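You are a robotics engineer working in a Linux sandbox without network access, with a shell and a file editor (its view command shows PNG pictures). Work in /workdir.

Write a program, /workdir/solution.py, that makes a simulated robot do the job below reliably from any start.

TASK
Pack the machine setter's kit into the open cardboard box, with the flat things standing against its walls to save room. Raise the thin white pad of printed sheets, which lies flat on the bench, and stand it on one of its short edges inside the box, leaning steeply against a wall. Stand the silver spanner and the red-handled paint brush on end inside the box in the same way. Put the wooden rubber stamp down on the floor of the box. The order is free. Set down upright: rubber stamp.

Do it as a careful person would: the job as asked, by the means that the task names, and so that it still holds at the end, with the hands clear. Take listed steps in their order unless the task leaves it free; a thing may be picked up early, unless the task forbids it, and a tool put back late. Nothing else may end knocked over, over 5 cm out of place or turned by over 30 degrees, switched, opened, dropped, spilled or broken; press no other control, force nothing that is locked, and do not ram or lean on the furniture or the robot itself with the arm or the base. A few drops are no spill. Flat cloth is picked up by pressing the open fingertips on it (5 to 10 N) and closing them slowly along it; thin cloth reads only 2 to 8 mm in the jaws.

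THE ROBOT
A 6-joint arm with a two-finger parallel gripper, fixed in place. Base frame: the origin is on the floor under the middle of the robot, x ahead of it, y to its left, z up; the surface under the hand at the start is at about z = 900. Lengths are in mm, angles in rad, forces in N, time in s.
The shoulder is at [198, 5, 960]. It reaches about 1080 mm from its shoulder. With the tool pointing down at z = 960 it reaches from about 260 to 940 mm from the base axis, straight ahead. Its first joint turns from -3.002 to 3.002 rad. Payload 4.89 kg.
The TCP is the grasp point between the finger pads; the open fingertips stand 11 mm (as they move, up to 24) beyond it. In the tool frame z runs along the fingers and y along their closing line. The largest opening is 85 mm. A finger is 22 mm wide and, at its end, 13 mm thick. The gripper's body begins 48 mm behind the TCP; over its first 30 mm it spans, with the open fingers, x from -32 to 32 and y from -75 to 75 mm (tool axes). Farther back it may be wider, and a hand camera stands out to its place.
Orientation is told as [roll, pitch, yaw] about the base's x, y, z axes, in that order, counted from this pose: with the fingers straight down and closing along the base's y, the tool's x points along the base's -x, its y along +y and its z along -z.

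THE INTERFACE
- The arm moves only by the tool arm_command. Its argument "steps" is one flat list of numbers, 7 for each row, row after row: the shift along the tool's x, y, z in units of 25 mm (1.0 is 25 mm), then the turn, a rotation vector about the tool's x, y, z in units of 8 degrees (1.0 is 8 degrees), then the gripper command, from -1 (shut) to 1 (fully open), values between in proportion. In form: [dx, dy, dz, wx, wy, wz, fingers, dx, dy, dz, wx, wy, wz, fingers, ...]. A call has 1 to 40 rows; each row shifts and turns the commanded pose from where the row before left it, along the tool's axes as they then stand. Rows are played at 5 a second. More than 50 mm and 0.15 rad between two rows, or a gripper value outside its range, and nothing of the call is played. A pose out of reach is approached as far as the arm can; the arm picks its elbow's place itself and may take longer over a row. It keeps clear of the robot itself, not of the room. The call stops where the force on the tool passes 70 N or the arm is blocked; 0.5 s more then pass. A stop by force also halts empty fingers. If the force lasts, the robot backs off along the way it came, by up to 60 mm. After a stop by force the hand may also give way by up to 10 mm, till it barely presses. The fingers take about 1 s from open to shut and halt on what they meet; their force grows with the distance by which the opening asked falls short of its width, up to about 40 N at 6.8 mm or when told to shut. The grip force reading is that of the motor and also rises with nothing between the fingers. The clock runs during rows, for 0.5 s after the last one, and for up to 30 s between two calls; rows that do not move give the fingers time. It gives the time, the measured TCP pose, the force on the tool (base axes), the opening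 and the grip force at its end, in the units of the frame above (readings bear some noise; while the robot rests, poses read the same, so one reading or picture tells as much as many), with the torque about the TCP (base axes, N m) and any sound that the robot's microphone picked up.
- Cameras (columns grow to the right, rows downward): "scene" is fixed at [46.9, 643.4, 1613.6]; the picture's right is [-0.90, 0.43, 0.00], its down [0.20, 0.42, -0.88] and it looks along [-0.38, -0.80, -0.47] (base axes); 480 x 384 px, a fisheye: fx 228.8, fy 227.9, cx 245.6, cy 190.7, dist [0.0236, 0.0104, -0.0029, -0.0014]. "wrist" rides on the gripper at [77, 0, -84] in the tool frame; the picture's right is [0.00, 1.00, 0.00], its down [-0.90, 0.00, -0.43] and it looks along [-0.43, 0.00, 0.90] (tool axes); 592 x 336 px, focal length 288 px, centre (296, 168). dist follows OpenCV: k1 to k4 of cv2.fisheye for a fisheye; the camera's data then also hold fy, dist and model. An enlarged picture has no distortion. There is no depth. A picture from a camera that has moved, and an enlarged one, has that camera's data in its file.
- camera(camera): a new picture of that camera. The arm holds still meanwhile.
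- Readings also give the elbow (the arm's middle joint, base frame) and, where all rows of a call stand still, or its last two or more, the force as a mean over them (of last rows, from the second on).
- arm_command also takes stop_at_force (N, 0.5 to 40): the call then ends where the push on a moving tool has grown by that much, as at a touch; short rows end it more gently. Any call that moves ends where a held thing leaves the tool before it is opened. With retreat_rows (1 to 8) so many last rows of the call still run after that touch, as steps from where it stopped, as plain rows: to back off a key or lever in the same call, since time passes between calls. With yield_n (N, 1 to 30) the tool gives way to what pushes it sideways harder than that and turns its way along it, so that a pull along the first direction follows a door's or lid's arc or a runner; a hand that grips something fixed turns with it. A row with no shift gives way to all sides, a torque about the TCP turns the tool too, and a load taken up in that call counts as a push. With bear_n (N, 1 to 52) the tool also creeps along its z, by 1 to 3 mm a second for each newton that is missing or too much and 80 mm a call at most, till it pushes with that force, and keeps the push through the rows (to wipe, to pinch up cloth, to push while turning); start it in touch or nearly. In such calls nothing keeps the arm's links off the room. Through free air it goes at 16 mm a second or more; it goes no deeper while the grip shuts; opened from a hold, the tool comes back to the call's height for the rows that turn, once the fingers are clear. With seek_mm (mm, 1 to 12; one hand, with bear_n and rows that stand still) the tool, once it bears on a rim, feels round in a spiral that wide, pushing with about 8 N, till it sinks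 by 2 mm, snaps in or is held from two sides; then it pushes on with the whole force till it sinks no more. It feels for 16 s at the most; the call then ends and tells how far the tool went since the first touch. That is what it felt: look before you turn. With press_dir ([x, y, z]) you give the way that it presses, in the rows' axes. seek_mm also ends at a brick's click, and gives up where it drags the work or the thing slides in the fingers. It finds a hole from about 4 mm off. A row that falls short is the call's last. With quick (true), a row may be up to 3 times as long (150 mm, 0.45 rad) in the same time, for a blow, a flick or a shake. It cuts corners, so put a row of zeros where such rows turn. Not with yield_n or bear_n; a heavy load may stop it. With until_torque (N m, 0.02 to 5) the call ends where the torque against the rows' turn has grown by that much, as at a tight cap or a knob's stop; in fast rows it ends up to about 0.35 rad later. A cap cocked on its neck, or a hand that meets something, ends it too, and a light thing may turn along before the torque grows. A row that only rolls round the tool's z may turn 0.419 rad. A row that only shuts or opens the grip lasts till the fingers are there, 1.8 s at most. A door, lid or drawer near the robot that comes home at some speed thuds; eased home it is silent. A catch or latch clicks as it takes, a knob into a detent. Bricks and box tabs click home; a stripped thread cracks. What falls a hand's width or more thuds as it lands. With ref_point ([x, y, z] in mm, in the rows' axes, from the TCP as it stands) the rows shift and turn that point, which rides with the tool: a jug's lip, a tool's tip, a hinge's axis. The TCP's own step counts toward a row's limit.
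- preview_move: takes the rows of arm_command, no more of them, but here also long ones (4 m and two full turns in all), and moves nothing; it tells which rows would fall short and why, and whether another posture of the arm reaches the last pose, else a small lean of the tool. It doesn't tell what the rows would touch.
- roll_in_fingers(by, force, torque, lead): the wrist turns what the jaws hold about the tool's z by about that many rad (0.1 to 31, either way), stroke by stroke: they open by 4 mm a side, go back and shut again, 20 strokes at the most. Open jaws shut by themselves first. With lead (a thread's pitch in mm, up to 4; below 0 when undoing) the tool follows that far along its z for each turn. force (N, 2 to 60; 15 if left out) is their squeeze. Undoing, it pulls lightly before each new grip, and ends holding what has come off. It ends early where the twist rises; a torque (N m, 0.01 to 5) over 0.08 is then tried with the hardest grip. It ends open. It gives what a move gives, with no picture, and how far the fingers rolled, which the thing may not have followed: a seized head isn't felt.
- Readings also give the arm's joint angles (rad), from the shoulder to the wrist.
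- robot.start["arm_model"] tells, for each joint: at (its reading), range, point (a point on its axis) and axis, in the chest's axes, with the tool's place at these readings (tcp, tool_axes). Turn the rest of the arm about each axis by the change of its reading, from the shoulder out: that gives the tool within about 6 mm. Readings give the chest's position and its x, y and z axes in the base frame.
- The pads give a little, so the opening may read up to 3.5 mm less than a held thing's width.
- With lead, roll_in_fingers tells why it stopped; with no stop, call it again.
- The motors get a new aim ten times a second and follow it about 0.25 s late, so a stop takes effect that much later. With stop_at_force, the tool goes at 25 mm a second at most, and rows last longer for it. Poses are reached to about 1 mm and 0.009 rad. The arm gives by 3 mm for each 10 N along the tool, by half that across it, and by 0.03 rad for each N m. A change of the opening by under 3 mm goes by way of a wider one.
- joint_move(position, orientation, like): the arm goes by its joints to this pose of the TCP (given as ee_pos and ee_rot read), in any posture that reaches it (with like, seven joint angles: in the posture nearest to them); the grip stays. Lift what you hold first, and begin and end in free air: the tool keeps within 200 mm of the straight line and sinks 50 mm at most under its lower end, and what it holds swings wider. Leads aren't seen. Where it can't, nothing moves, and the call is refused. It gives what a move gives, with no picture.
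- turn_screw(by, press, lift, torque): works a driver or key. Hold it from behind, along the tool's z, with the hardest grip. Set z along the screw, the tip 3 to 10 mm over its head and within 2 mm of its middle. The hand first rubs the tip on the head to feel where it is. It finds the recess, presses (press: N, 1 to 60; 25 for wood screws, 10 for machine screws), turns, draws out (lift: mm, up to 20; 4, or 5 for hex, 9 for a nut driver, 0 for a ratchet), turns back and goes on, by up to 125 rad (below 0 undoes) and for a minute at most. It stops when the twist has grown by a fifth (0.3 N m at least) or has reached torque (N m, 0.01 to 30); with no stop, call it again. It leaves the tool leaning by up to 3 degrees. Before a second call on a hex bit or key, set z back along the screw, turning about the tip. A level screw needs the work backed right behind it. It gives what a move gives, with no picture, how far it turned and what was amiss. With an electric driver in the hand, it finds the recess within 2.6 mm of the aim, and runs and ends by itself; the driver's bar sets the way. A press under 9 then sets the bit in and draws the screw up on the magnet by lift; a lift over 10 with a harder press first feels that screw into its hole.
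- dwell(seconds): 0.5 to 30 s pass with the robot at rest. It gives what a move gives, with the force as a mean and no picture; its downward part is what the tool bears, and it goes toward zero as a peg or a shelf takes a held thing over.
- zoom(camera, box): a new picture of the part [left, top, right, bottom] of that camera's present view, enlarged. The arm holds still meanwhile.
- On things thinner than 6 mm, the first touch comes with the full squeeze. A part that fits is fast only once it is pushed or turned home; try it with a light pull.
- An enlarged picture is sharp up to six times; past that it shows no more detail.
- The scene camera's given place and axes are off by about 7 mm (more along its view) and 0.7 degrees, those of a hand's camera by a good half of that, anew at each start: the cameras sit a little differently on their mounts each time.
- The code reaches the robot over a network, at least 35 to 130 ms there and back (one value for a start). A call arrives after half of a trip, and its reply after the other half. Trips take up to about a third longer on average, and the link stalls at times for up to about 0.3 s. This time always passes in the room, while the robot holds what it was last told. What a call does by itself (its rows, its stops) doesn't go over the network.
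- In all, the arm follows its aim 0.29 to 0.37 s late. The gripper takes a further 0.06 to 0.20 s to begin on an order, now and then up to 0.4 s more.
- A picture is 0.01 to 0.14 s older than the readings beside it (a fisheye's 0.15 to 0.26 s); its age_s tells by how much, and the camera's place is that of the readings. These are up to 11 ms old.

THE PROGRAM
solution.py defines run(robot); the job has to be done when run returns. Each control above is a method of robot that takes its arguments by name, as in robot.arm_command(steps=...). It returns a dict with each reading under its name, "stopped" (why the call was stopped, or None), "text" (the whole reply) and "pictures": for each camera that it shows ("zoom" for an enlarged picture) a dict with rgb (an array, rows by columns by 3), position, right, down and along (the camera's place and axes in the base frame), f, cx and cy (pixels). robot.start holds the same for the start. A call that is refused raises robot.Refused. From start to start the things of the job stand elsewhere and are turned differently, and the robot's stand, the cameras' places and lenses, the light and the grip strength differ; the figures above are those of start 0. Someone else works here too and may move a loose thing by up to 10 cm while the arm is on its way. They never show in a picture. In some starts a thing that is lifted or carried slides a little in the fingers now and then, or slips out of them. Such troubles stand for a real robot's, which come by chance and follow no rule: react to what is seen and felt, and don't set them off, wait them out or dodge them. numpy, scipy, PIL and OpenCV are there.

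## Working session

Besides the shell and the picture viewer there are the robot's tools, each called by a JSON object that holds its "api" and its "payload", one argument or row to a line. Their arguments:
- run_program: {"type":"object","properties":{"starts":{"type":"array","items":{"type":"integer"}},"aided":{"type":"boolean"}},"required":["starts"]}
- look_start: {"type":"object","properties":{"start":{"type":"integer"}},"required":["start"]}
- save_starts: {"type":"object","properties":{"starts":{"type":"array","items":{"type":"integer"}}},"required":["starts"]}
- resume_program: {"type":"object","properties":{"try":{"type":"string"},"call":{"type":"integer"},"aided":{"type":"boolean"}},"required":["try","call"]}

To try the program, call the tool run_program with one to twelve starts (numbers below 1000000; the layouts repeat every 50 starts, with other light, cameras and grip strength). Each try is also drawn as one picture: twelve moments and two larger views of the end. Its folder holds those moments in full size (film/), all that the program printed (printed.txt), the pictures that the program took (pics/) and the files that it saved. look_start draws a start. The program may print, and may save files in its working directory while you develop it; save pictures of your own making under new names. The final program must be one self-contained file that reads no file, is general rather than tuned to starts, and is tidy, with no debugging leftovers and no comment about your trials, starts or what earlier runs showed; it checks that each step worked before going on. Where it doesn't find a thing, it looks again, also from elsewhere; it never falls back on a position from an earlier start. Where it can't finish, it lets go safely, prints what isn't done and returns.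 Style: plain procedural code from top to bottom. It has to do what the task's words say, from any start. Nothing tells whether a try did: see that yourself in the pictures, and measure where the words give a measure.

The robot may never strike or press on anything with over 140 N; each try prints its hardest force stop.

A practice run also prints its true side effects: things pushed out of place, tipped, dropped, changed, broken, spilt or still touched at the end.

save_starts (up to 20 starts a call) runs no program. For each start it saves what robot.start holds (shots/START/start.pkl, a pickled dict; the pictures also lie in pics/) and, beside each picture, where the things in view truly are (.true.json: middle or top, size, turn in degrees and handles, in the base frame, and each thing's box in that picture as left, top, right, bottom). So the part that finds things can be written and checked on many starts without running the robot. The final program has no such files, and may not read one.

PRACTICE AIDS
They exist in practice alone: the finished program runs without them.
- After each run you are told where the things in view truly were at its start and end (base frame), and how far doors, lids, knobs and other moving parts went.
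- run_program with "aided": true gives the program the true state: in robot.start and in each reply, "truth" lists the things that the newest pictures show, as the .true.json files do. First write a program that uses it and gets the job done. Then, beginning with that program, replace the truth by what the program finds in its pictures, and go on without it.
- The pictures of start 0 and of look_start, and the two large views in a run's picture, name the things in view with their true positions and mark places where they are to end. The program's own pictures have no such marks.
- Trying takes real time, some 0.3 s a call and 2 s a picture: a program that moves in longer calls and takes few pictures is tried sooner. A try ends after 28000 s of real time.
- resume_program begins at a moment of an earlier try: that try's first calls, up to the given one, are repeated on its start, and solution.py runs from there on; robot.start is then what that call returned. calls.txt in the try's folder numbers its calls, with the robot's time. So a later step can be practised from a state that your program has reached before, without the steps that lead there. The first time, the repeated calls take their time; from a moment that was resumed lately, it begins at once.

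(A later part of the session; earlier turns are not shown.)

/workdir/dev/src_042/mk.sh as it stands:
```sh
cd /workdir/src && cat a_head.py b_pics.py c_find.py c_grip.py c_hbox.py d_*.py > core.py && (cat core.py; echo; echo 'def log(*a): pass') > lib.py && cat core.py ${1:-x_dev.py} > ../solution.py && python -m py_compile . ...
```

```bash
cd /workdir/src; cat d_2plan.py
```

```text
# ---------------------------------------------------------------- planning

def slanted(toward, tilt, camera_up=True):
    """Tool axes that lean `tilt` from straight down toward a level direction, with the fingers level."""
    side = np.cross(EZ, toward)
    return tool_axes(toward * np.sin(tilt) - EZ * np.cos(tilt), -side if camera_up else side)


def side_grasp(name, at, end, tilt, camera_up):
    """The tool's pose in the frame of the spanner or the brush, its fingertips astride it on the bench."""
    corner = [-11 if camera_up else 11, 0, tip_z(2 * half_width(name, at) + 25)]
    return tool_at(np.array([at, 0, -SIZE[name][2] / 2]), corner, slanted(end * EX, tilt * DEG, camera_up))


def holding_places(name, T):
    """Where fingers from above can hold a thing in the box: (cost, point, closing direction), in its frame."""
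    if name == "spanner":
        return [(abs(x) / 6, x * EX, EY) for x in (0, -25, 25, -45, 45)]
    if name == "brush":
        return [(cost, x * EX, EY) for cost, x in ((0, 28), (6, -38), (10, -70))]
    if T[2, 2] > 0.9:
        return [(0, KNOB_Z * EZ, heading(angle)) for angle in np.arange(4) * np.pi / 4]
    places = [(0, KNOB_Z * EZ, unit(np.cross(T[2, :3], EZ))), (3, -28 * EZ, EX)]
    places += [(3, x * EX - 28 * EZ, across) for x, across in product((-22, 22), (EY, EZ)) if x * T[2, 0] > -5]
    return [place for place in places if abs(T[2, :3] @ place[2]) < 0.45]


def steep_grasps(name, T):
    """Ways to take a thing from above, between the walls of the box: (cost, kind, tool pose in its frame)."""
    for (cost, point, across), side in product(holding_places(name, T), (1, -1)):
        rolls = (0, 12, -12, 22, -22) if point[2] == KNOB_Z else (0,)
        across = side * across if name == "stamp" else unit(np.cross(T[2, :3], side * EX))
        down = unit(across * (across @ T[2, :3]) - T[2, :3])
        for pitch, roll in product((0, 12, -12, 24, -24, 34, -34), rolls):
            grasp = pose(point, tool_axes(down, across) @ turn(EX, roll * DEG) @ turn(EY, pitch * DEG))
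            gap = open_for(name, grasp, True)
            grasp = grasp @ pose((9 - tip_z(gap)) * EZ)
            short = max(ground_under(T) + 1.5 * (name == "stamp") - lowest_tip(T @ grasp, gap), 0)
            askew = abs(pitch) / 8 + abs(roll) / 2 + short / 2 * (name == "stamp")
            yield cost + askew, None, shifted(grasp, short * T[2, :3])


def grasps(name, for_box):
    """Ways to grip a thing, to put it into the box or just to shift it: (cost, kind, tool pose in its frame)."""
    if name == "stamp":
        tilts = (0, 18, 30) if for_box else (0, 20, 32, 42, 52, 62, 75, 90, 105)
        for tilt, azimuth, beyond in product(tilts, np.arange(24) * np.pi / 12, (-1, 14)):
            askew = abs(np.sin(azimuth))
            grasp = tool_at(KNOB_Z * EZ, [0, 0, beyond], slanted(heading(azimuth), tilt * DEG))
            yield tilt / 6 + 3 * askew + (beyond + 1) / 5, (tilt, round(askew)), grasp
    elif for_box:
        for (end, at, cost), more in product(HOLDS[name], (0, -7, 6)):
            yield cost + abs(more) / 2, (end, more), side_grasp(name, at, end, SLANT[name] + more, True)
    else:
        for (rank, at), end, tilt in product(enumerate(BALANCE[name]), (1, -1), (0, 15, 30)):
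            yield 5 * rank + tilt / 5, None, side_grasp(name, at - end * 11 * (tilt == 0), end, tilt, True)


def on_base(grasp):
    """Whether a grasp takes the stamp by its base and not by its knob."""
    return grasp[2, 3] < -12


def grip_width(name, grasp):
    """How wide a thing is between the fingers of a tool that has this pose in its frame."""
    if name != "stamp":
        return 2 * half_width(name, placed(grasp, [[0, 0, 10]])[0, 0])
    return np.array([62, 32, 21])[np.abs(grasp[:3, 1]).argmax()] if on_base(grasp) else 2 * KNOB_RADIUS


def open_for(name, grasp, tight=False):
    return min(grip_width(name, grasp) + (18 if tight else 30 if name == "stamp" else 25), OPEN)


def ground_under(T):
    return FLOOR_Z if in_box(T) else BENCH_Z


def approach(T, grasp):
    """The tool's way down to a grasp; in the box the last of it runs along the fingers."""
    tool = T @ grasp
    near = tool @ pose(-22 * EZ)
    return [shifted(near, 205 * EZ), near, tool] if in_box(T) else [shifted(tool, HOVER * EZ), tool]


def clear_of_walls(tool, gap, margin):
    balls = np.vstack([finger_balls(gap), hand_balls(gap)])
    return np.min(from_box(placed(tool, balls[:, :3])) - balls[:, 3]) > margin


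def clear_of_thing(name, grasp, gap):
    """Whether the open hand keeps off the thing that it is to grip."""
    balls, hand = thing_balls(name), np.vstack([finger_balls(gap), hand_balls(gap)])
    distances = np.linalg.norm(placed(grasp, hand[:, :3])[:, None] - balls[:, :3], axis=-1)
    return np.min(distances - hand[:, 3:] - balls[:, 3]) > 0


def lowest_tip(tool, gap):
    """The height of the lowest corner of the fingertips."""
    return placed(tool, block((-11, 11), (-gap / 2, gap / 2), [tip_z(gap)]))[:, 2].min()


def detour(goal):
    """A cost for not staying where the tool already is."""
    return min(apart(goal, job.aim) / 20, 8)


def wall_spots(name):
    """Free places at the foot of the walls: (outward direction, point, whether the wall is a long one, offset)."""
    for wall in range(4):
        out = heading(yaw_of(job.box) + wall * np.pi / 2)
        along, middle = np.cross(EZ, out), job.box[:3, 3] + out * BOX_HALF[wall % 2] + (FLOOR_Z - BENCH_Z) * EZ
        others = [moved_balls(job.things[other], thing_balls(other)) for other in job.packed - {"stamp", name}]
        taken = [(ball[:3] - middle) @ along for balls in others for ball in balls if (middle - ball[:3]) @ out < 35]
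        for offset in (0, 15, -15, 30, -30, 42, -42) if wall % 2 else (0, 12, -12):
            if all(abs(offset - place) > SIZE[name][1] / 2 + 10 for place in taken):
                yield out, middle + offset * along, wall % 2 == 1, offset


def leaning(name, foot, out, lean, end=1, face=1):
    """The pose of a thing that stands on its `end` with its lower edge at `foot`, leaning outward."""
    up, inward = EZ * np.cos(lean) + out * np.sin(lean), EZ * np.sin(lean) - out * np.cos(lean)
    axes = np.column_stack([-end * up, np.cross(face * inward, -end * up), face * inward])
    return pose(foot + up * SIZE[name][0] / 2 + inward * SIZE[name][2] / 2, axes)


def plan_stand(grip, least):
    """Where to set the stamp down: tool poses from over the box to the floor."""
    plans = []
    for x, y, yaw in product((0, 20, -20, 40, -40), (0, 15, -15), np.arange(24) * np.pi / 12):
        T = job.box @ flat_pose(x, y, FLOOR_Z - BENCH_Z + SIZE["stamp"][2] / 2, yaw)
        low = T @ np.linalg.inv(grip)
        way = [shifted(low, 225 * EZ), low]
        cost = abs(x) / 8 + abs(y) / 3 + 6 * abs(np.sin(yaw)) + detour(way[0])
        plans.append((cost, [(way, 55, "stamp", grip, True)], SimpleNamespace(way=way, rest=T)))
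    return best_plan(plans, least)


def plan_lean(name, grip, least):
    """Where to lean the spanner or the brush: tool poses from over the box to the wall, and away again."""
    end = np.sign(grip[:3, 0] @ grip[:3, 3])
    reach = min(SIZE[name][0] * np.sin(LEAN), (RIM_Z - FLOOR_Z) * np.tan(LEAN))
    gap = grip_width(name, np.linalg.inv(grip)) + 14
    plans = []
    for (out, point, long_wall, offset), stand_off in product(wall_spots(name), (2.5, 8, 14)):
        low = leaning(name, point - out * (reach + stand_off), out, LEAN, end) @ np.linalg.inv(grip)
        rest = leaning(name, point - out * (reach + stand_off), out, LEAN + stand_off / 170, end)
        clear = -out * (14 if SIZE[name][0] < RIM_Z - FLOOR_Z else 5)
        way = [shifted(low, 225 * EZ + clear), shifted(low, 20 * EZ + clear), shifted(low, 9 * EZ), low]
        back = shifted(low, -28 * low[:3, 2])
        away = [low, back, shifted(back, 130 * EZ)]
        cost = abs(offset) / 10 + (0 if long_wall else 4) + stand_off + crowding(name, point) + detour(way[0])
        plans.append((cost, [(way, gap, name, grip, True), (away, gap, name, None, True)],
                      SimpleNamespace(way=way, away=away, gap=gap, rest=rest, out=out)))
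    return best_plan(plans, least)


def crowding(name, point):
    """A cost for standing near what already leans in the box, or where the pad is to lean."""
    places = [job.things[other] for other in job.packed - {"stamp"}]
    if name != "pad" and "pad" not in job.packed and job.pad_place is not None:
        places.append(job.box @ job.pad_place)
    return sum(max(0, 110 - np.linalg.norm(T[:2, 3] - point[:2])) / 3 for T in places)


def tip_over(foot, out, side):
    """Tool poses in which the inner finger tips the pad from leaning inward to past upright, and withdraws."""
    poses = []
    for share in np.linspace(0, 1, 8):
        lean, tilt = PAD_TILT - share * (PAD_TILT + 5 * DEG), PAD_TILT + share * 5 * DEG
        tip = foot - 3 * out + (EZ * np.cos(lean) - out * np.sin(lean)) * (122 + 13 * share)
        axes = tool_axes(out * np.sin(tilt) - EZ * np.cos(tilt), side * out)
        poses.append(tool_at(tip, [0, -side * PAD_GAP / 2, tip_z(PAD_GAP)], axes))
    return poses + [shifted(poses[-1], 25 * EZ), shifted(poses[-1], 130 * EZ)]


def plan_pad(grip, least):
    """Where to lean the pad; for the last stretch it is tilted away from the wall, which leaves room for the hand."""
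    plans = []
    for (out, point, long_wall, offset), side in product(wall_spots("pad"), (1, -1)):
        foot = point - PAD_FOOT * out
        axes = tool_axes(out * np.sin(PAD_TILT) - EZ * np.cos(PAD_TILT), side * out)
        low = tool_at(foot + EZ, placed(grip, [[SIZE["pad"][0] / 2, 0, 0]])[0], axes)
        high = pose(foot, turn(np.cross(EZ, out), PAD_TILT + 8 * DEG)) @ shifted(low, -foot)
        way = [shifted(high, 225 * EZ), shifted(high, 95 * EZ), shifted(low, 20 * EZ), low]
        rest = leaning("pad", foot + 3 * out, out, np.arcsin((PAD_FOOT - 3) / SIZE["pad"][0]))
        cost = abs(offset) / 10 + (6 if long_wall else 0) + crowding("pad", point) + detour(way[0])
        legs = [(way, PAD_GAP, "pad", grip, True), (tip_over(foot, out, side), PAD_GAP, "pad", None, True)]
        plans.append((cost, legs, SimpleNamespace(way=way, rest=rest, out=out, side=side)))
    return best_plan(plans, least)


def plan_place(name, grip, least):
    if name == "stamp":
        return plan_stand(grip, least)
    return plan_pad(grip, least) if name == "pad" else plan_lean(name, grip, least)


def fits_box(name, kind, grip, least):
    """Whether the box has a place for a thing that is held in this kind of grip."""
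    key = (name, kind, np.clip(least, 4, 7))
    if key not in job.fits:
        job.fits[key] = plan_place(name, grip, key[2]) is not None
    return job.fits[key]


def box_has_room(name):
    if name == "pad":
        return fits_box(name, None, pad_grip(1), 4)
    return any(fits_box(name, kind, np.linalg.inv(grasp), 4) for _, kind, grasp in grasps(name, True))


def bad_luck(tool):
    """A cost for trying again what has not worked."""
    return sum(20 for failed in job.failed if apart(failed, tool) < 20)


def best_grasp(name, T, choices, least):
    """Of these (cost, kind, tool pose in the thing's frame) the best (kind, pose) for a thing at T, or None."""
    plans, boxed = [], in_box(T)
    margin = min(least, 4) if boxed and not stands_well(name, T) else -1
    for cost, kind, grasp in choices:
        gap, tool = open_for(name, grasp, boxed), T @ grasp
        if name == "stamp" and lowest_tip(tool, gap) < ground_under(T) + 1:
            continue
        if name == "stamp" and (boxed or kind is None) and not clear_of_thing(name, grasp, gap):
            continue
        if clear_of_walls(tool, gap, margin) and (least <= 0 or bad_luck(tool) < 40):
            legs = [(approach(T, grasp), gap, name, None, True)]
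            plans.append((cost + bad_luck(tool), legs, (kind, grasp)))
    return best_plan(plans, least)


def plan_grasp(name, T, least, dearest=np.inf):
    """The best tool pose, in the thing's frame, that can take it at T and put it into the box; or None."""
    choices = [choice for choice in grasps(name, True) if choice[0] <= dearest]
    while (best := best_grasp(name, T, choices, least)) is not None:
        if fits_box(name, best[0], np.linalg.inv(best[1]), least):
            return best[1]
        choices = [choice for choice in choices if choice[1] != best[0]]
    return None


def plan_shift(name, least):
    """The best tool pose, in the thing's frame, that can take it to a better place on the bench; or None."""
    T = job.things[name]
    choices = list(steep_grasps(name, T) if in_box(T) else grasps(name, False))
    if name == "stamp" and T[2, 2] < 0.5 and not in_box(T):
        choices += [(cost + 25, kind, grasp) for cost, kind, grasp in steep_grasps(name, T)]
    for _ in range(4):
        best = best_grasp(name, T, choices, least)
        if best is None or in_box(T) or plan_set_down(name, np.linalg.inv(best[1])) is not None:
        choices = [choice for choice in choices if apart(choice[2], best[1]) > 35]
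    return None


def plan_set_down(name, grip, choosy=True):
    """Where on the bench to put a held thing, if choosy so that it can be taken well from there.

    A fallen stamp that can't be stood up with this grip is put down as it lay.
    """
    gap, T = open_for(name, np.linalg.inv(grip)), job.things[name]
    fallen = name == "stamp" and T[2, 2] < 0.5
    manners = (False,) if not fallen else (True,) if in_box(T) or on_base(np.linalg.inv(grip)) else (False, True)
    for lying, (_, goal) in product(manners, open_places(name)):
        if lying:
            goal = pose([*goal[:2, 3], T[2, 3] - ground_under(T) + BENCH_Z], goal[:3, :3] @ T[:3, :3])
        low = goal @ np.linalg.inv(grip)
        way = [shifted(low, 1.5 * HOVER * EZ), low]
        if free_place(name, goal) and room_along(way, gap, name, grip, True) > 9:
            choices = (choice for choice in grasps(name, not lying) if choice[0] <= (15 if lying else 5))
            choices = (choice for choice in choices if job.fits.get((name, choice[1], 7), True))
            if not choosy or best_grasp(name, goal, choices, 12) is not None:
                return SimpleNamespace(way=way, gap=gap, rest=goal)
    return None


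def presses(name, gap):
    """Ways to put both fingertips on a flat thing: (cost, tool pose in the thing's frame)."""
    top = 1.0 if name == "spanner" else SIZE[name][2] / 2
    spots = [(0, 0)] if gap else product((0, -30, 30, -55, 55), (0, -30, 30))
    azimuths = np.arange(0, 360, 90 if gap else 45) * DEG
    for spot, azimuth, tilt, camera_up in product(spots, azimuths, (0, 15, 28, 42), (True, False)):
        x, y = (np.add(spot, np.outer((-1, 1), heading(azimuth + np.pi / 2)[:2]) * (gap / 2 + 4))).T
        if (tilt or camera_up) and np.all(np.abs(y) < half_width(name, x)):
            edge = 0 if tilt == 0 else -11 if camera_up else 11
            axes = slanted(heading(azimuth), tilt * DEG, camera_up)
            press = tool_at(np.array([*spot, top]), [edge, 0, tip_z(gap)], axes)
            yield tilt / 4 + np.hypot(*spot) / 8 + (0 if camera_up else 8), press


def free_presses(name, gap, least):
    """The cheapest presses for which the hand has room where the thing lies."""
    T = job.things[name]
    free = ((cost, press) for cost, press in sorted(presses(name, gap), key=lambda entry: entry[0])
            if room_along([T @ press, shifted(T @ press, HOVER * EZ)], gap, name, None, True) >= least)
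    return list(islice(free, 12))


def pinch_way(T, side, dip, aside):
    """Tool poses that bring the jaws, pointing `dip` below level, round the pad's free end and raise it into line."""
    along = unit(T[:3, 0] * [1, 1, 0])
    z, up = along * np.cos(dip) - EZ * np.sin(dip), along * np.sin(dip) + EZ * np.cos(dip)
    axes, length = tool_axes(z, side * up), SIZE["pad"][0]
    far_end = T[:3, 3] + T[:3, 0] * length / 2 - 3 * EZ + aside * axes[:, 0]
    poses, first = [], np.arcsin(-T[2, 0])
    for share, slope in zip(np.linspace(0, 1, 6), np.linspace(first, max(first, dip - 5.5 * DEG), 6)):
        near_end = far_end - length * (along * np.cos(slope) - EZ * np.sin(slope))
        poses.append(tool_at(near_end, [0, side * (5 * (1 - share) - PINCH_GAP / 2), tip_z(PINCH_GAP) - 28], axes))
    back = shifted(poses[0], -45 * z)
    return [shifted(back, (150 if in_box(T) else 90) * EZ), back] + poses


def pad_grip(side, aside=0):
    return pose([-aside, 0, 73.5], np.column_stack([EZ, side * EX, side * EY]))


def plan_pinch(T, least):
    """The tool's way to pinch the pad's end, over the bench's edge or propped up in the box; or None."""
    boxed, plans = in_box(T), []
    if T[:3, 0] @ (-EZ if boxed else job.bench[:3, 0]) < 0:
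        T = T @ pose([0, 0, 0], turn(EZ, np.pi))
    if boxed:
        dips = [dip for dip in np.arange(50, 91, 5) * DEG if -0.1 < dip + np.arcsin(T[2, 0]) < 0.82]
        choices = [(dip * 8 + abs(aside) / 10, dip, aside, 0, 170) for dip in dips for aside in (0, 20, -20, 36, -36)]
    else:
        choices = [(0, PINCH, 0, 90, 45), (5, PINCH, 0, 40, 45)]
    for side, (cost, dip, aside, inward, high) in product((1, -1), choices):
        way, grip = pinch_way(T, side, dip, aside), pad_grip(side, aside)
        lift = [shifted(way[-1], up * EZ + on * T[:3, 0]) for up, on in ((0, 0), (25, min(inward, 15)), (high, inward))]
        if not boxed or all(clear_of_walls(tool, PINCH_GAP, 2) for tool in way):
            legs = [(way, PINCH_GAP, "pad", None, True), (lift, 6, "pad", None if boxed else grip, True)]
            plans.append((cost + bad_luck(way[2]), legs, SimpleNamespace(way=way, lift=lift, grip=grip)))
    return best_plan(plans, least)


def open_places(name, on_edge=False):
    """Poses for a thing along the front of the bench or over its edge, nearest first, with their cost."""
    T, z = job.things[name], SIZE[name][2] / 2
    alongs = np.arange(job.bench_ends[0] + 120, job.bench_ends[1] - 120, 35)
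    if on_edge:
        goals = [(abs(yaw) / 4, flat_pose(26 * np.cos(yaw * DEG), along, z, (yaw + flip) * DEG))
                 for along, yaw, flip in product(alongs, (0, 15, -15, 25, -25), (0, 180))]
    else:
        goals = [(cost, flat_pose(depth, along, z, yaw)) for (depth, cost), along, yaw
                 in product(((100, 3), (150, 0), (200, 0)), alongs[::2], np.arange(12) * np.pi / 6)]
    goals = [(cost, job.bench @ goal) for cost, goal in goals]
    goals = [(cost + between(goal, T) / 30 + 3 * abs(wrap(yaw_of(goal) - yaw_of(T))), goal)
             for cost, goal in goals if np.any(np.abs(within(job.box, goal[:3, 3])[:2]) > BOX_HALF + 90)]
    return sorted(goals, key=lambda entry: entry[0])


def bench_room(name, poses):
    """For each of these poses of a thing, its distance from the box, the clutter and the rest of the kit."""
    balls = thing_balls(name)
    points = placed(poses, balls[:, :3])
    return (np.minimum(from_box(points), from_others(points, name)) - balls[:, 3]).min(-1)


def free_place(name, T):
    return bench_room(name, T[None])[0] > 25


def slides_freely(name, stations):
    room = bench_room(name, line(stations))
    return np.all(room >= np.minimum(room[0] - 1.5 + np.arange(len(room)), 12))


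def best_slide(name, gap, pressing, ways, least):
    """Of these presses and these ways for a thing, the pair that leaves the hand most room; or None.

    The fingertips press a little behind the thing's middle line, so that they don't slip off it.
    """
    plans = []
    for (cost, press), way in product(pressing, ways):
        press = shifted(press, np.clip(-within(way[0], way[-1][:3, 3])[1] / 8, -3.5, 3.5) * EY)
        stations = list(line(way) @ press) + [shifted(way[-1] @ press, 130 * EZ)]
        legs = [(stations, gap, name, None, True)]
        plans.append((cost + 2 * len(way), legs, SimpleNamespace(gap=gap, press=press, way=way)))
    return best_plan(plans, least)


def handy(name, T, least):
    """Whether a flat thing could be taken at T, even if it gets there a little off."""
    if name != "pad":
        return plan_grasp(name, T, least + 8, 5) is not None
    return all(plan_pinch(shifted(T, aside * least * job.bench[:3, 1]), least + 8) for aside in (0, 1.5, -1.5))


def plan_slide(name, least):
    """How to slide a thing, under two spread fingertips, to where it can be taken; or None."""
    T, pressing = job.things[name], free_presses(name, PRESS_GAP, least)
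    for _, goal in open_places(name, name == "pad")[:260] if pressing else []:
        ways = [[T, goal]] + [[T, pose(T[:3, 3] + share * (goal[:3, 3] - T[:3, 3]), axes), goal]
                              for share, axes in ((0.6, T[:3, :3]), (0.0, goal[:3, :3]))]
        ways = [way for way in ways if slides_freely(name, way)]
        if ways and handy(name, goal, least):
            plan = best_slide(name, PRESS_GAP, pressing, ways, least)
            if plan is not None:
                return plan
    return None


def plan_nudge(name, least):
    """How to draw a thing out of a tight corner under the shut fingers; or None."""
    T, pressing = job.things[name], free_presses(name, SHUT, least)
    goals = np.array([shifted(T, far * heading(k * np.pi / 8)) for far in (30, 60, 100, 150) for k in range(16)])
    goals = np.concatenate([[T], goals[on_bench(goals[:, :3, 3], 60)]])
    depth = within(job.bench, goals[:, :3, 3])[:, 0]
    worth = np.minimum(bench_room(name, goals), 70) - np.abs(depth - 120) / 4
    for k in np.argsort(-worth) if pressing else []:
        if worth[k] > worth[0] + 5 and slides_freely(name, [T, goals[k]]):
            plan = best_slide(name, SHUT, pressing, [[T, goals[k]]], least)
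            if plan is not None:
                return plan
    return None


def fingertip_on(point, axes, low=1.0):
    """The pose with these axes in which the shut fingertips touch a point: at their lowest corner if low is 1."""
    return tool_at(point, low * np.array([-11, -6, 0]) * np.sign(np.round(axes[2], 2)) + tip_z(SHUT) * EZ, axes)


def draw_spots(name):
    """The balls of a thing in the box on which a fingertip can bear."""
    balls = thing_balls(name)
    balls = np.delete(balls, (8, 9), 0) if name == "stamp" else balls[np.abs(balls[:, 1]) < 10][::2] * [1, 0, 1, 1]
    balls = moved_balls(job.things[name], balls)
    beside = np.linalg.norm(balls[:, None, :2] - balls[:, :2], axis=-1) < 14
    covered = (beside & (balls[:, 2] > balls[:, None, 2] + 8)).any(1) & (name == "stamp")
    return balls[~covered & (balls[:, 2] < FLOOR_Z + 70)]


def plan_draw(name, least):
    """How to draw a thing that lies by a wall toward the middle of the box, under the shut fingers; or None."""
    T = job.things[name]
    inward = (job.box[:3, 3] - T[:3, 3]) * [1, 1, 0]
    angles = yaw_of(job.box) + np.arange(8) * np.pi / 4
    plans = []
    slants = [(0, 1), (10, 1), (18, 1), (28, 1)] + [(12, 0), (18, 0), (12, -0.7), (18, -0.7)] * (name != "stamp")
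    for ball, (tilt, low), azimuth, spin in product(draw_spots(name), slants, angles, angles):
        top, tipping, upright = ball[:3] + ball[3] * EZ, np.cross(heading(azimuth), EZ), tool_axes(-EZ, heading(spin))
        start = fingertip_on(top, turn(tipping, tilt * DEG) @ upright, low)
        if (tilt or azimuth == angles[0]) and clear_of_walls(start, SHUT, least):
            cost = tilt * (2 - low) / 5 + np.linalg.norm(ball[:2] - T[:2, 3]) / 6 + 5 * (ball[3] == KNOB_RADIUS)
            for share, left in product((0.9, 0.7, 0.45), (1, 0.3)):
                end = fingertip_on(top + share * inward, turn(tipping, left * tilt * DEG) @ upright, low)
                if clear_of_walls(end, SHUT, least):
                    legs = [([shifted(start, 225 * EZ), start, end, shifted(end, 225 * EZ)], SHUT, name, None, True)]
                    plans.append((cost + bad_luck(start) + 20 * (1 - share) + 2 * (1 - left), legs, [start, end]))
                    break
    return best_plan(sorted(plans, key=lambda plan: plan[0])[:250], least, 14)


def plan_prop(name, least):
    """How to push the foot of a thing that leans too flat toward its wall, with the shut fingers; or None."""
    T, length = job.things[name], SIZE[name][0]
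    up = T[:3, 0] * np.sign(T[2, 0])
    if up[2] < np.sin(40 * DEG) or in_box(shifted(T, up * length / 2), -25):
        return None
    out, foot = unit(up * [1, 1, 0]), (T[:3, 3] - up * length / 2) * [1, 1, 0] + (FLOOR_Z + 2) * EZ
    push = min(length * (up @ out - np.sin(LEAN)), 32)
    plans = []
    angles = np.arange(12) * np.pi / 6
    for tilt, azimuth, spin, aside in product((6, 12, 19, 27, 35), angles, angles, (0, 7, -7)):
        axes = turn(turn(EZ, azimuth) @ out, tilt * DEG) @ tool_axes(-EZ, turn(EZ, spin) @ out)
        corners = block((-11, 11), (-13, 13), [tip_z(SHUT)]) @ axes.T
        touch = pose(foot - tip_z(SHUT) * axes[:, 2] * [1, 1, 0] - corners[:, 2].min() * EZ, axes)
        touch = shifted(touch, aside * np.cross(EZ, out) - out * (np.ptp(corners @ out) / 2 + 3))
        start, end = shifted(touch, -12 * out), shifted(touch, push * out)
        if clear_of_walls(start, SHUT, least) and clear_of_walls(end, SHUT, least):
            legs = [([shifted(start, 225 * EZ), start], SHUT, None, None, True), ([start, end], SHUT, name, None, True)]
            plans.append((tilt / 5 + abs(aside) + bad_luck(start), legs, [start, end]))
    return best_plan(plans, least, 14)


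def overhangs(T):
    """Whether the pad lies with one end far enough over the edge to be pinched."""
    slant = abs(T[:3, 0] @ job.bench[:3, 0])
    return slant > 0.85 and 8 < within(job.bench, T[:3, 3])[0] / slant < 34


def move_in_box(name):
    """What to do next with a thing that has fallen over in the box: (kind of move, its plan), or None."""
    T = job.things[name]
    for least in (9, 4, 0):
        if name != "stamp" and (plan := plan_prop(name, least - 4)) is not None:
            return "prop", plan
        if name == "pad":
            if T[2, 0] ** 2 > 0.04 > T[2, 1] ** 2 and (plan := plan_pinch(T, least)) is not None:
                return "pinch", plan
            continue
        if (grasp := plan_grasp(name, T, least)) is not None:
            return "take", grasp
        grasp = plan_shift(name, least)
        if grasp is not None and (bad_luck(T @ grasp) == 0 or least == 0):
            return "shift", grasp
        if not in_box(T, -88) and not stands_well(name, T) and (plan := plan_draw(name, least)) is not None:
            return "draw", plan
    return None


def move_on_bench(name):
    """What to do next with a thing on the bench: (kind of move, its plan), or None."""
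    T = job.things[name]
    for least, dearest in ((10, 8), (4, np.inf), (-3, np.inf)) if box_has_room(name) else ():
        if name == "pad":
            if overhangs(T) and (plan := plan_pinch(T, least)) is not None:
                return "pinch", plan
        elif (grasp := plan_grasp(name, T, least, dearest)) is not None:
            return "take", grasp
        elif (grasp := plan_shift(name, least)) is not None:
            return "shift", grasp
        if name in ("pad", "spanner") and (plan := plan_slide(name, least)) is not None:
            return "slide", plan
        if name != "stamp" and least < 10 and (plan := plan_nudge(name, least)) is not None:
            return "slide", plan
    return None


def next_move(name):
    job.fits = {}
    if name in SLANT and (plan := plan_pad(pad_grip(1), 4)) is not None:
        job.pad_place = np.linalg.inv(job.box) @ plan.rest
    return move_in_box(name) if in_box(job.things[name]) else move_on_bench(name)


def plan_box_shift(name):
    """How to slide the box a little out of the arm's way to a thing: tool poses on its floor, or None."""
    box, things, plans = job.box, job.things, []
    walls = placed(box, np.vstack([outline("box", 3) * [1, 1, 0] + height * EZ for height in (10, 50, 100)]))
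    middle = box[:3, 3] + (FLOOR_Z - BENCH_Z) * EZ
    for by in [BOX_SHIFT * heading(yaw_of(job.bench) + angle) for angle in np.array([0, 45, -45, 90, -90]) * DEG]:
        job.things = {other: T for other, T in things.items() if not in_box(T)}
        if from_others(walls + by, None).min() > 8:
            job.box = shifted(box, by)
            grasp = plan_shift(name, 3)
            job.box, job.things = box, things
            for spin in np.arange(4) * np.pi / 2 if grasp is not None else ():
                press = tool_at(middle, tip_z(40) * EZ, tool_axes(-EZ, heading(yaw_of(box) + spin)))
                way = [shifted(press, 225 * EZ), press, shifted(press, by), shifted(press, by + 225 * EZ)]
                legs = [(way[:2], 40, None, None, True), (way[2:], 40, None, None, True)]
                plans.append((detour(way[0]), legs, way))
    job.things = things
    return best_plan(plans)


def plan_unpack(name):
    """Which packed thing to take out again so that this one gets room, and how: (its name, grasp), or None."""
    things, packed = job.things, job.packed
    movable = [other for other in ORDER if other in packed - {"pad"}]
    for out in [out for count in (1, 2, 3) for out in combinations(movable, count)]:
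        job.things = {other: T for other, T in things.items() if other not in out}
        job.packed, job.fits = packed - set(out), {}
        helps = move_in_box(name) is not None if in_box(things[name]) else box_has_room(name)
        job.things, job.packed = things, packed
        for other in out if helps else ():
            best = best_grasp(other, things[other], grasps(other, True), 3)
            if best is not None:
                return other, best[1]
    return None
```

```bash
cd /workdir/src; cat d_3act.py x_dev.py
```

```text
# ---------------------------------------------------------------- handling

def touch_down(goal, level):
    """Bring the fingertips down on a surface; tells how far over the expected level they came to rest."""
    if not creep(shifted(goal, 4 * EZ)):
        feel_down(9)
    log("touch", lowest_tip(job.tool, job.width) - level)
    return lowest_tip(job.tool, job.width) - level


def rise(by):
    """Go straight up by as much of this as the arm can."""
    tops = [shifted(job.aim, height * EZ) for height in np.linspace(by, by / 4, 4)]
    for top in [top for top in tops if joints_for(top[None]) is not None][:1] * 2:
        if play(line([job.aim, top], 15)[1:]) is None:
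            break
    check_hold()


def hover(name, way_for, gap):
    """Bring the tool to the start of a way that depends on a thing's pose; tells whether that is still there."""
    job.gap = gap
    travel(way_for(job.things[name])[0])
    if in_box(job.things[name]):
        return True
    if not look_again(name):
        return False
    over = way_for(job.things[name])[0]
    (go if apart(over, job.aim) < 40 else travel)(over)
    return True


def under_fingers(name):
    """Whether a thing lies where the fingertips expect it; a place that was in doubt before has been seen to."""
    last = job.things[name]
    T = spot(name, [snap()], last, (60, 60), 0.08, 0.7)
    if bad_luck(job.tool) or T is not None and between(T, last) < 16 and abs(T[:3, 0] @ last[:3, 0]) > 0.98:
        return True
    job.failed.append(job.tool)
    return False


def slide(name, plan):
    """Slide a flat thing along the bench under the fingertips."""
    if not hover(name, lambda T: approach(T, plan.press), plan.gap):
        return
    start = job.things[name]
    high = touch_down(start @ plan.press, lowest_tip(start @ plan.press, plan.gap))
    if (-7 if name == "spanner" else -3) < high < 14 and under_fingers(name):
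        push = dict(bear_n=12, press_dir=list(-job.aim[2, :3]))
        play([job.aim] * 4, **push)
        poses = line([start] + plan.way[1:], 10, 0.05)[1:] @ plan.press
        for part in np.array_split(poses, len(poses) // 40 + 1):
            part[:, 2, 3] = job.aim[2, 3]
            if play(part, **dict(push, press_dir=list(-job.aim[2, :3]))):
                break
        job.things[name] = job.tool @ np.linalg.inv(plan.press)
    rise(12)
    rise(120)
    look_again(name)


def draw(name, way):
    """Draw a thing along the floor of the box under the fingertips, with a light touch."""
    job.gap = SHUT
    travel(shifted(way[0], 225 * EZ))
    job.failed.append(way[0])
    if -9 < touch_down(way[0], lowest_tip(way[0], SHUT)) < 20:
        end = shifted(way[1], job.aim[:3, 3] - way[0][:3, 3])
        play(line([job.aim, job.aim, end], 3)[1:], bear_n=3, press_dir=list(-job.aim[2, :3]))
    rise(225)
    search(name)


def prop(name, way):
    """Push the foot of a leaning thing toward the wall."""
    job.gap = SHUT
    travel(shifted(way[0], 225 * EZ))
    if not creep(way[0], force=3):
        creep(way[1], force=4, step=3)
        go(way[0], step=10)
    else:
        job.failed.append(way[0])
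    rise(225)
    search(name)


def shift_box(way):
    """Slide the box under the fingertips, which press on its floor."""
    job.gap, job.box_shifted = 40, True
    travel(way[0])
    if abs(touch_down(way[1], FLOOR_Z)) < 5:
        play([job.aim] * 4, bear_n=12)
        play(line([job.aim, shifted(job.aim, way[2][:3, 3] - way[1][:3, 3])], 4)[1:], bear_n=12)
    rise(225)
    find_box()


def hold(name, grip):
    job.held, job.held_width, job.grip, job.first_grip = name, job.width, grip, grip
    job.packed.discard(name)
    log("held", name)


def take(name, grasp):
    """Grip the stamp, the spanner or the brush and lift it; tells whether it is in the hand."""
    gap, width = open_for(name, grasp, in_box(job.things[name])), grip_width(name, grasp)
    if not hover(name, lambda T: approach(T, grasp), gap):
        return False
    T = job.things[name]
    way, ground = approach(T, grasp), ground_under(T)
    if len(way) > 2 and creep(way[1]):
        there = False
    elif name == "stamp" or lowest_tip(way[-1], gap) > ground + 4:
        there = not creep(way[-1]) or apart(job.tool, way[-1]) < 6
    else:
        high = touch_down(way[-1], ground)
        there, T = high < 8, shifted(T, high * (high > 3) * EZ)
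        past_edge, stretch = -high * (high < -3), (tip_z(gap) - tip_z(width)) * job.aim[2, 2]
        go(shifted(job.aim, (0.7 + past_edge + stretch) * EZ))
    if there:
        set_gap(SHUT, 8)
        log("shut", job.width, width)
    if not there or abs(job.width - width) > 6:
        log("miss", there, job.tool[2, 3] - way[-1][2, 3], job.reply["ft_force"])
        job.failed.append(way[-1])
        set_gap(gap)
        go(*[tool for tool in way[::-1] if tool[2, 3] > job.aim[2, 3] + 3] or way[:1], step=12)
        look_again(name)
        return False
    hold(name, np.linalg.inv(job.tool) @ T)
    go(way[1] if len(way) > 2 else shifted(job.aim, 15 * EZ), step=5)
    go(way[0], step=12)
    return True


def pinch(plan):
    """Pinch the pad's overhanging end and lift it; tells whether it is in the hand."""
    if not hover("pad", lambda _: plan.way, PINCH_GAP):
        return False
    blocked = creep(plan.way[1], plan.way[2], force=6)
    if not blocked:
        go(*plan.way[3:], step=6)
        set_gap(SHUT, 4)
        log("shut", job.width, 6)
    if blocked or abs(job.width - SIZE["pad"][2]) > 3:
        job.failed.append(plan.way[2])
        set_gap(PINCH_GAP, 6)
        go(*plan.way[:2][::-1] if blocked else plan.way[::-1], step=10)
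        search("pad")
        return False
    hold("pad", plan.grip)
    job.pinch = plan
    go(*plan.lift[1:], step=10)
    return True


def set_down(name):
    """Put the held thing back on the bench; if it has pivoted in the fingers, the bench turns it back."""
    if name == "pad":
        travel(job.pinch.lift[-1])
        go(*job.pinch.lift[::-1], step=10)
        let_go(job.things[name], PINCH_GAP)
        go(*job.pinch.way[::-1], step=8)
        return
    plan = plan_set_down(name, job.first_grip) or plan_set_down(name, job.first_grip, False)
    if plan is None:
        raise Setback(f"the bench has no room for the {name}")
    travel(plan.way[0])
    if not creep(shifted(plan.way[1], 8 * EZ), force=3 if name == "stamp" else 8):
        feel_down(25, 2.0 if name == "stamp" else 4.0)
    if name != "stamp":
        go(shifted(job.aim, 0.7 * EZ))
    let_go(plan.rest, plan.gap, 6)
    rise(HOVER)


def let_go(rest, gap, pace=3.0):
    job.things[job.held], job.held = rest, None
    set_gap(gap, pace)


def check_grip(view, doubt=1):
    """See how the spanner or the brush now sits in the fingers; tells whether it has moved there."""
    likeness, grip = grip_seen(view, doubt)
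    log("grip", likeness, job.dbg, apart(grip, job.grip), view)
    moved = likeness > SURE["held"] and apart(grip, job.grip) > 7 * doubt
    if moved:
        job.grip = grip
    return moved


def line_up(name):
    """Carry the held thing to the mouth of the box; returns the plan and pictures that show the rim."""
    for first in (True, False):
        plan = plan_place(name, job.grip, 10) or plan_place(name, job.grip, 3)
        if plan is None:
            raise Setback(f"the box has no room for the {name}")
        travel(plan.way[0])
        views = [snap()]
        log("over", views[0])
        if name not in SLANT:
            return plan, views
        if not (first and check_grip(views[0])):
            creep(shifted(plan.way[0], -100 * EZ), force=3)
            return plan, views + [snap()]


def lower(name, plan, view):
    """Lower the held thing to the floor of the box; tells whether it stands there as planned."""
    low = plan.way[-1]
    if name in SLANT and check_grip(view, 2):
        return False
    touched = creep(*plan.way[1:-1], shifted(low, 8 * EZ), force=3) or feel_down(22, 2.0)
    high = job.tool[2, 3] - low[2, 3]
    log("floor", touched, high)
    if not touched or high > 30:
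        return False
    if name in SLANT:
        job.grip = job.grip @ pose(-high * (job.tool @ job.grip)[2, 0] * EX)
        check_grip(snap(), 2)
        length = (job.tool @ job.grip)[:3, 0]
        return abs(np.sign(length[2]) * length @ plan.out - np.sin(LEAN)) < 0.13
    return True


def put_in(name):
    """Carry the held thing into the box and leave it there."""
    if name in SLANT:
        check_grip(snap())
    for _ in range(4):
        plan, views = line_up(name)
        in_place = box_in_place(views)
        if in_place and lower(name, plan, views[-1]):
            break
        go(*[T for T in plan.way[::-1] if T[2, 3] > job.aim[2, 3]], step=12)
        if not in_place:
            find_box()
    else:
        raise Setback(f"the {name} did not come to stand on the floor of the box")
    job.packed.add(name)
    if name == "stamp":
        let_go(plan.rest, 55)
        go(plan.way[0])
    elif name == "pad":
        foot = job.tool[:3, 3] + job.tool[:3, 2] * (FLOOR_Z + 1 - job.tool[2, 3]) / job.tool[2, 2]
        foot[2] = FLOOR_Z
        let_go(plan.rest, PAD_GAP)
        poses = tip_over(foot, plan.out, plan.side)
        go(*poses[1:-1], step=5)
        go(poses[-1])
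    else:
        let_go(plan.rest, plan.gap)
        go(shifted(job.aim, plan.away[1][:3, 3] - plan.away[0][:3, 3]), step=10)
        go(plan.away[2])
    check_box()


def make_room(name):
    """Take another thing out of the box again, or slide the box, if that lets the hand get at this one."""
    boxed = in_box(job.things[name])
    if (boxed or not box_has_room(name)) and (unpack := plan_unpack(name)) is not None:
        log("move", unpack[0], "unpack")
        if take(*unpack):
            set_down(unpack[0])
    elif name != "pad" and not boxed and not job.box_shifted and (way := plan_box_shift(name)) is not None:
        log("move", "box", "shift")
        shift_box(way)
    else:
        if not boxed:
            map_bench(fresh_views())
        job.lost.add(name)
        raise Setback(f"the hand has no room to take the {name}")


def advance(name):
    """Make one move toward getting a thing into the box."""
    kind, plan = next_move(name) or (None, None)
    log("move", name, kind)
    if kind == "slide":
        slide(name, plan)
    elif kind == "draw":
        draw(name, plan)
    elif kind == "prop":
        prop(name, plan)
    elif kind == "shift":
        if take(name, plan):
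            set_down(name)
    elif kind == "take":
        if take(name, plan):
            put_in(name)
    elif kind == "pinch":
        if pinch(plan):
            put_in(name)
    elif stands_well(name, job.things[name]):
        job.packed.add(name)
    else:
        make_room(name)


def free_hand():
    """After a setback: raise the hand and set down what it still holds, if need be right below."""
    for _ in range(3):
        try:
            rise(60 if job.held else 100)
            return set_down(job.held) if job.held else None
        except Setback:
            log("setback", "free", traceback.format_exc()[-80:].strip())
            continue
    if job.held:
        name, middle = job.held, (job.tool @ job.grip)[:3, 3]
        if play(line([job.aim, shifted(job.aim, (BENCH_Z - middle[2]) * EZ)], 5)[1:], stop_at_force=3):
            let_go(job.tool @ job.grip, job.width + 14)
            job.lost.add(name)
            rise(150)


def pack_all():
    """Work on the things in their order; first on those that lie in the box, last on those that gave trouble."""
    moves, setbacks, troubles = dict.fromkeys(ORDER, 0), dict.fromkeys(ORDER, 0), {}
    while not job.held:
        todo = [name for name in ORDER if name not in job.packed and moves[name] < MOST_MOVES and setbacks[name] < 4]
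        strays = [name for name in todo if name in boxed_things()]
        if strays:
            name = min(strays, key=lambda name: (setbacks[name], moves[name] // 4, -job.things[name][2, 3]))
        elif todo:
            name = min(todo, key=setbacks.get)
        else:
            break
        moves[name] += 1
        try:
            if name in job.lost:
                search(name)
            else:
                advance(name)
        except Setback as setback:
            log("setback", name, str(setback))
            troubles[name] = setback
            setbacks[name] += not isinstance(setback, Slip)
            free_hand()
    return troubles


def run(robot):
    vars(job).update(robot=robot, camera_fix=np.eye(4), calibrated=False, cast=0, gap=OPEN, held=None, things={},
                     packed=set(), lost=set(), failed=[], fits={}, pad_place=None, box_shifted=False,
                     dice=np.random.default_rng(1))
    note(robot.start)
    job.aim = job.tool
    try:
        survey()
        job.lost = set(SIZE) - set(job.things)
        find_box()
        troubles = pack_all()
    except (Setback, robot.Refused) as setback:
        troubles = dict.fromkeys(ORDER, setback)
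    for name in ORDER:
        if name not in job.packed:
            print(f"Not done: the {name} is not packed ({troubles.get(name, 'no move got it there')}).")
    log("END", job.packed)


# ---- development wrapper
import pickle, time, traceback
NAMES={"pad of moulding recipe sheets":"pad","open cardboard box":"box","carton":"floor","spanner":"spanner","paint brush":"brush","rubber stamp":"stamp"}
DEV=SimpleNamespace(views=[],truth={},lines=[],others={},n=0,t0=0,ev=[],rest={})
def tp(t): return np.array(t.get('centre',t.get('top')),float)
def take_truth(truth,where):
    tr={}
    for t in truth or []:
        k=NAMES.get(t['name'])
        if k:
            old=DEV.truth.get(k); DEV.truth[k]=t; tr[k]=t
            if old is not None and k!=job.held and k!='floor' and np.linalg.norm(tp(t)-tp(old))>2.5: log('MOVED',k,tp(old),old.get('yaw'),'->',tp(t),t.get('yaw'),'tilt',t.get('tilt'),where)
        else:
            L=DEV.others.setdefault(t['name'],[]); p=tp(t) if ('centre' in t or 'top' in t) else None
            if p is not None and all(np.linalg.norm(p-q)>4 for q in L):
                if job.reply['t']>60 and L: log('OTHER',t['name'],p,'tilt',t.get('tilt'),'nearest',min(np.linalg.norm(p-q) for q in L),where)
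                L.append(p)
    return tr
def snap():
    r=job.robot.camera(camera="wrist"); v=view_of(r["pictures"]["wrist"]); v.truth=r.get('truth'); v.width=job.width
    v.n=len(DEV.views); DEV.views.append(v); v.held=job.held; v.grip=getattr(job,'grip',None); v.box=getattr(job,'box',None); v.things=dict(job.things); v.packed=list(job.packed)
    v.tr=take_truth(v.truth,f'pic{v.n}')
    return v
def fmt(a):
    if isinstance(a,SimpleNamespace):
        s=f'pic{a.n}'
        t=a.tr.get(a.held)
        if t:
            T=a.tool@a.grip; tl=np.degrees(np.arccos(T[2,2]))
            s+=f" inhand {within(a.tool,tp(t)).round(1)} model {a.grip[:3,3].round(1)} tilt {t.get('tilt')} model {tl:.0f}"
        return s
    if isinstance(a,np.ndarray): return str(a.round(1)) if a.shape!=(4,4) else f'[{a[0,3]:.1f} {a[1,3]:.1f} {a[2,3]:.1f} y{np.degrees(yaw_of(a)):.1f}]'
    if isinstance(a,(float,np.floating)): return f'{a:.2f}'
    return str(a)
def log(*a):
    s=' '.join(fmt(x) for x in a)
    if a[0] in('spot','inbox','deep') and a[3] is not None:
        t=DEV.truth.get('floor' if a[1]=='box' else a[1]); m=180 if a[1] in('box','stamp') else 360
        if t: s+=f" err {within(flat_pose(*tp(t),t['yaw']*DEG),a[3][:3,3])[:2].round(1)} {(np.degrees(yaw_of(a[3]))-t['yaw']+m/2)%m-m/2:.1f} tilt {t.get('tilt')}"
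        if t and a[0]!='spot': s+=f" my {np.degrees(np.arccos(a[3][2,2])):.0f} dz {a[3][2,3]-tp(t)[2]:.0f}"
        s+=f' pic{len(DEV.views)-1}'
    if a[0]=='held': DEV.t0=job.reply['t']
    if a[0] in('move','over','setback'): s+=f' call{DEV.n}'; pickle.dump(state(),open(f'state{DEV.n}.pkl','wb'))
    DEV.lines.append(f"{job.reply['t']:6.1f} {s}")
class Spy:
    def __init__(s,r): s.r=r; s.start=r.start; s.Refused=r.Refused
    def __getattr__(s,k):
        def f(**kw):
            DEV.n+=1; r=getattr(s.r,k)(**kw)
            if k=='arm_command':
                st=r.get('stopped'); snd=[v for kk,v in r.items() if 'sound' in kk and v]
                if 'out of reach' in r['text']: st=r['text'][:200]
                if (st and not('stop_at_force' in kw and 'as was asked' in st)) or snd:
                    DEV.lines.append(f"{r['t']:6.1f} call{DEV.n} STOP {str(st)[:110]} {snd} rows {len(kw['steps'])//7} p {r['ee_pos']} w {r['grip_width']} held {job.held} since {r['t']-DEV.t0:.1f}")
                t=[t for t in r.get('truth') or [] if job.held and NAMES.get(t['name'])==job.held]
                if t:
                    p=within(pose(r['ee_pos'],Rotation.from_euler("xyz",r["ee_rot"]).as_matrix()@TOOL_DOWN),tp(t[0]))
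                    old=DEV.rest.get(DEV.t0,job.grip[:3,3] if 0 else p); DEV.rest[DEV.t0]=p
                    if np.linalg.norm(p-old)>2.5: DEV.lines.append(f"{r['t']:6.1f} call{DEV.n} SLIP {job.held} {old.round(1)} -> {p.round(1)} w {r['grip_width']} tilt {t[0]['tilt']} since {r['t']-DEV.t0:.1f} z {r['ee_pos'][2]}")
            return r
        return f
def state(): return {k:v for k,v in job.__dict__.items() if k not in('robot','reply','dbg')}
def packed_view(v):
    d=dict(v.__dict__); d['rgb']=cv2.imencode('.jpg',v.rgb,[cv2.IMWRITE_JPEG_QUALITY,97,cv2.IMWRITE_JPEG_SAMPLING_FACTOR,cv2.IMWRITE_JPEG_SAMPLING_FACTOR_444])[1]; d['free']=cv2.imencode('.png',v.free)[1]
    return SimpleNamespace(**d)
_run=run
def run(robot):
    t0=time.process_time(); robot=Spy(robot)
    try: _run(robot)
    except Exception: log('CRASH',traceback.format_exc())
    log('cpu',time.process_time()-t0)
    end={k:(t.get('tilt'),t.get('foot_top_z')) for k,t in DEV.truth.items() if k in SIZE}
    log('TRUE',end)
    open('log.txt','w').write('\n'.join(DEV.lines)+'\n')
    pickle.dump(dict(views=[packed_view(v) for v in DEV.views],job=state()),open('dump.pkl','wb'))
    for l in DEV.lines:
        if 'CRASH' in l or 'setback' in l: print(l[-200:])
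    print(len(job.packed),'packed')
```

```bash
cd /workdir/src; sh mk.sh; cp -r /workdir/src /workdir/dev/src_047; (timeout 1500 python t39.py 0 40 > /tmp/syn47.txt 2>&1 &) ; cat st.py; cat lg.sh
```

```text
import sys,glob,re
for a in sys.argv[1:]:
  for f in sorted(glob.glob(f'/workdir/runs/{a}*/log.txt'),key=lambda f:(f[14:17],int(re.search(r'start(\d+)',f)[1]))):
    L=open(f).read().splitlines(); out=[]
    for l in L:
        l=l.strip(); w=l.split()
        if len(w)<2: continue
        if 'STOP' in l and 'held None' in l and 'left the tool' in l: continue
        if 'STOP' in l or 'SLIP' in l or 'setback' in l or 'CRASH' in l: out.append(re.sub(r'stopped in row \d+: |; the commanded pose is now the measured one \[\]','',l)[:170])
        elif w[1]=='floor' and (w[2]!='True' or abs(float(w[3]))>7): out.append(l)
        elif w[1]=='touch' and abs(float(w[2]))>2: out.append(l)
        elif w[1]=='shut' and abs(float(w[2])-float(w[3]))>4: out.append(l)
        elif w[1]=='rim' and min([float(x) for x in re.findall(r'-?[\d.]+',l.split('rim')[1])] or [0])<50: out.append(l)
        elif w[1]=='inbox' and float(w[3])<0.4: out.append(l)
        elif w[1]=='grip' and (float(re.search(r'\] ([\d.]+)',l)[1])>9 or float(w[2])<0.35): out.append(l)
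        elif w[1]=='spot' and (m:=re.search(r'err \[\s*(\S+)\s+(\S+?)\s*\] (\S+)',l)) and (max(abs(float(m[1])),abs(float(m[2])))>8 or (abs(float(m[3]))>8 and w[2] not in('stamp','pad'))) and float(w[3])>0.4 or w[1]=='spot' and float(w[3])<0.55: out.append(l)
    moves=' '.join(l.split()[2][:2]+':'+l.split()[3][:2] for l in L if ' move ' in l)
    print(f.split('/')[3],L[-1].split()[0],moves,re.sub(r"[{}'(),\[\]]|\.0",'',L[-1].split('TRUE')[1]))
    for o in out: print('    ',o)
# lg.sh run from to
awk -v a=$2 -v b=$3 '$1>=a && $1<=b' /workdir/runs/*$1/log.txt | grep -v -E "OTHER|spot box|held None| rim | inbox [a-z]+ (0\.[4-9]|1\.)| held [a-z]+$" | sed -E 's/(pic[0-9]+ ){3}//; s/stopped in row [0-9]+: //; s/; the commanded pose is now the measured one//; s/ +/ /g; s/\.[0-9]+ /  /;s/  / /' | cut -c1-${4:-130}
```

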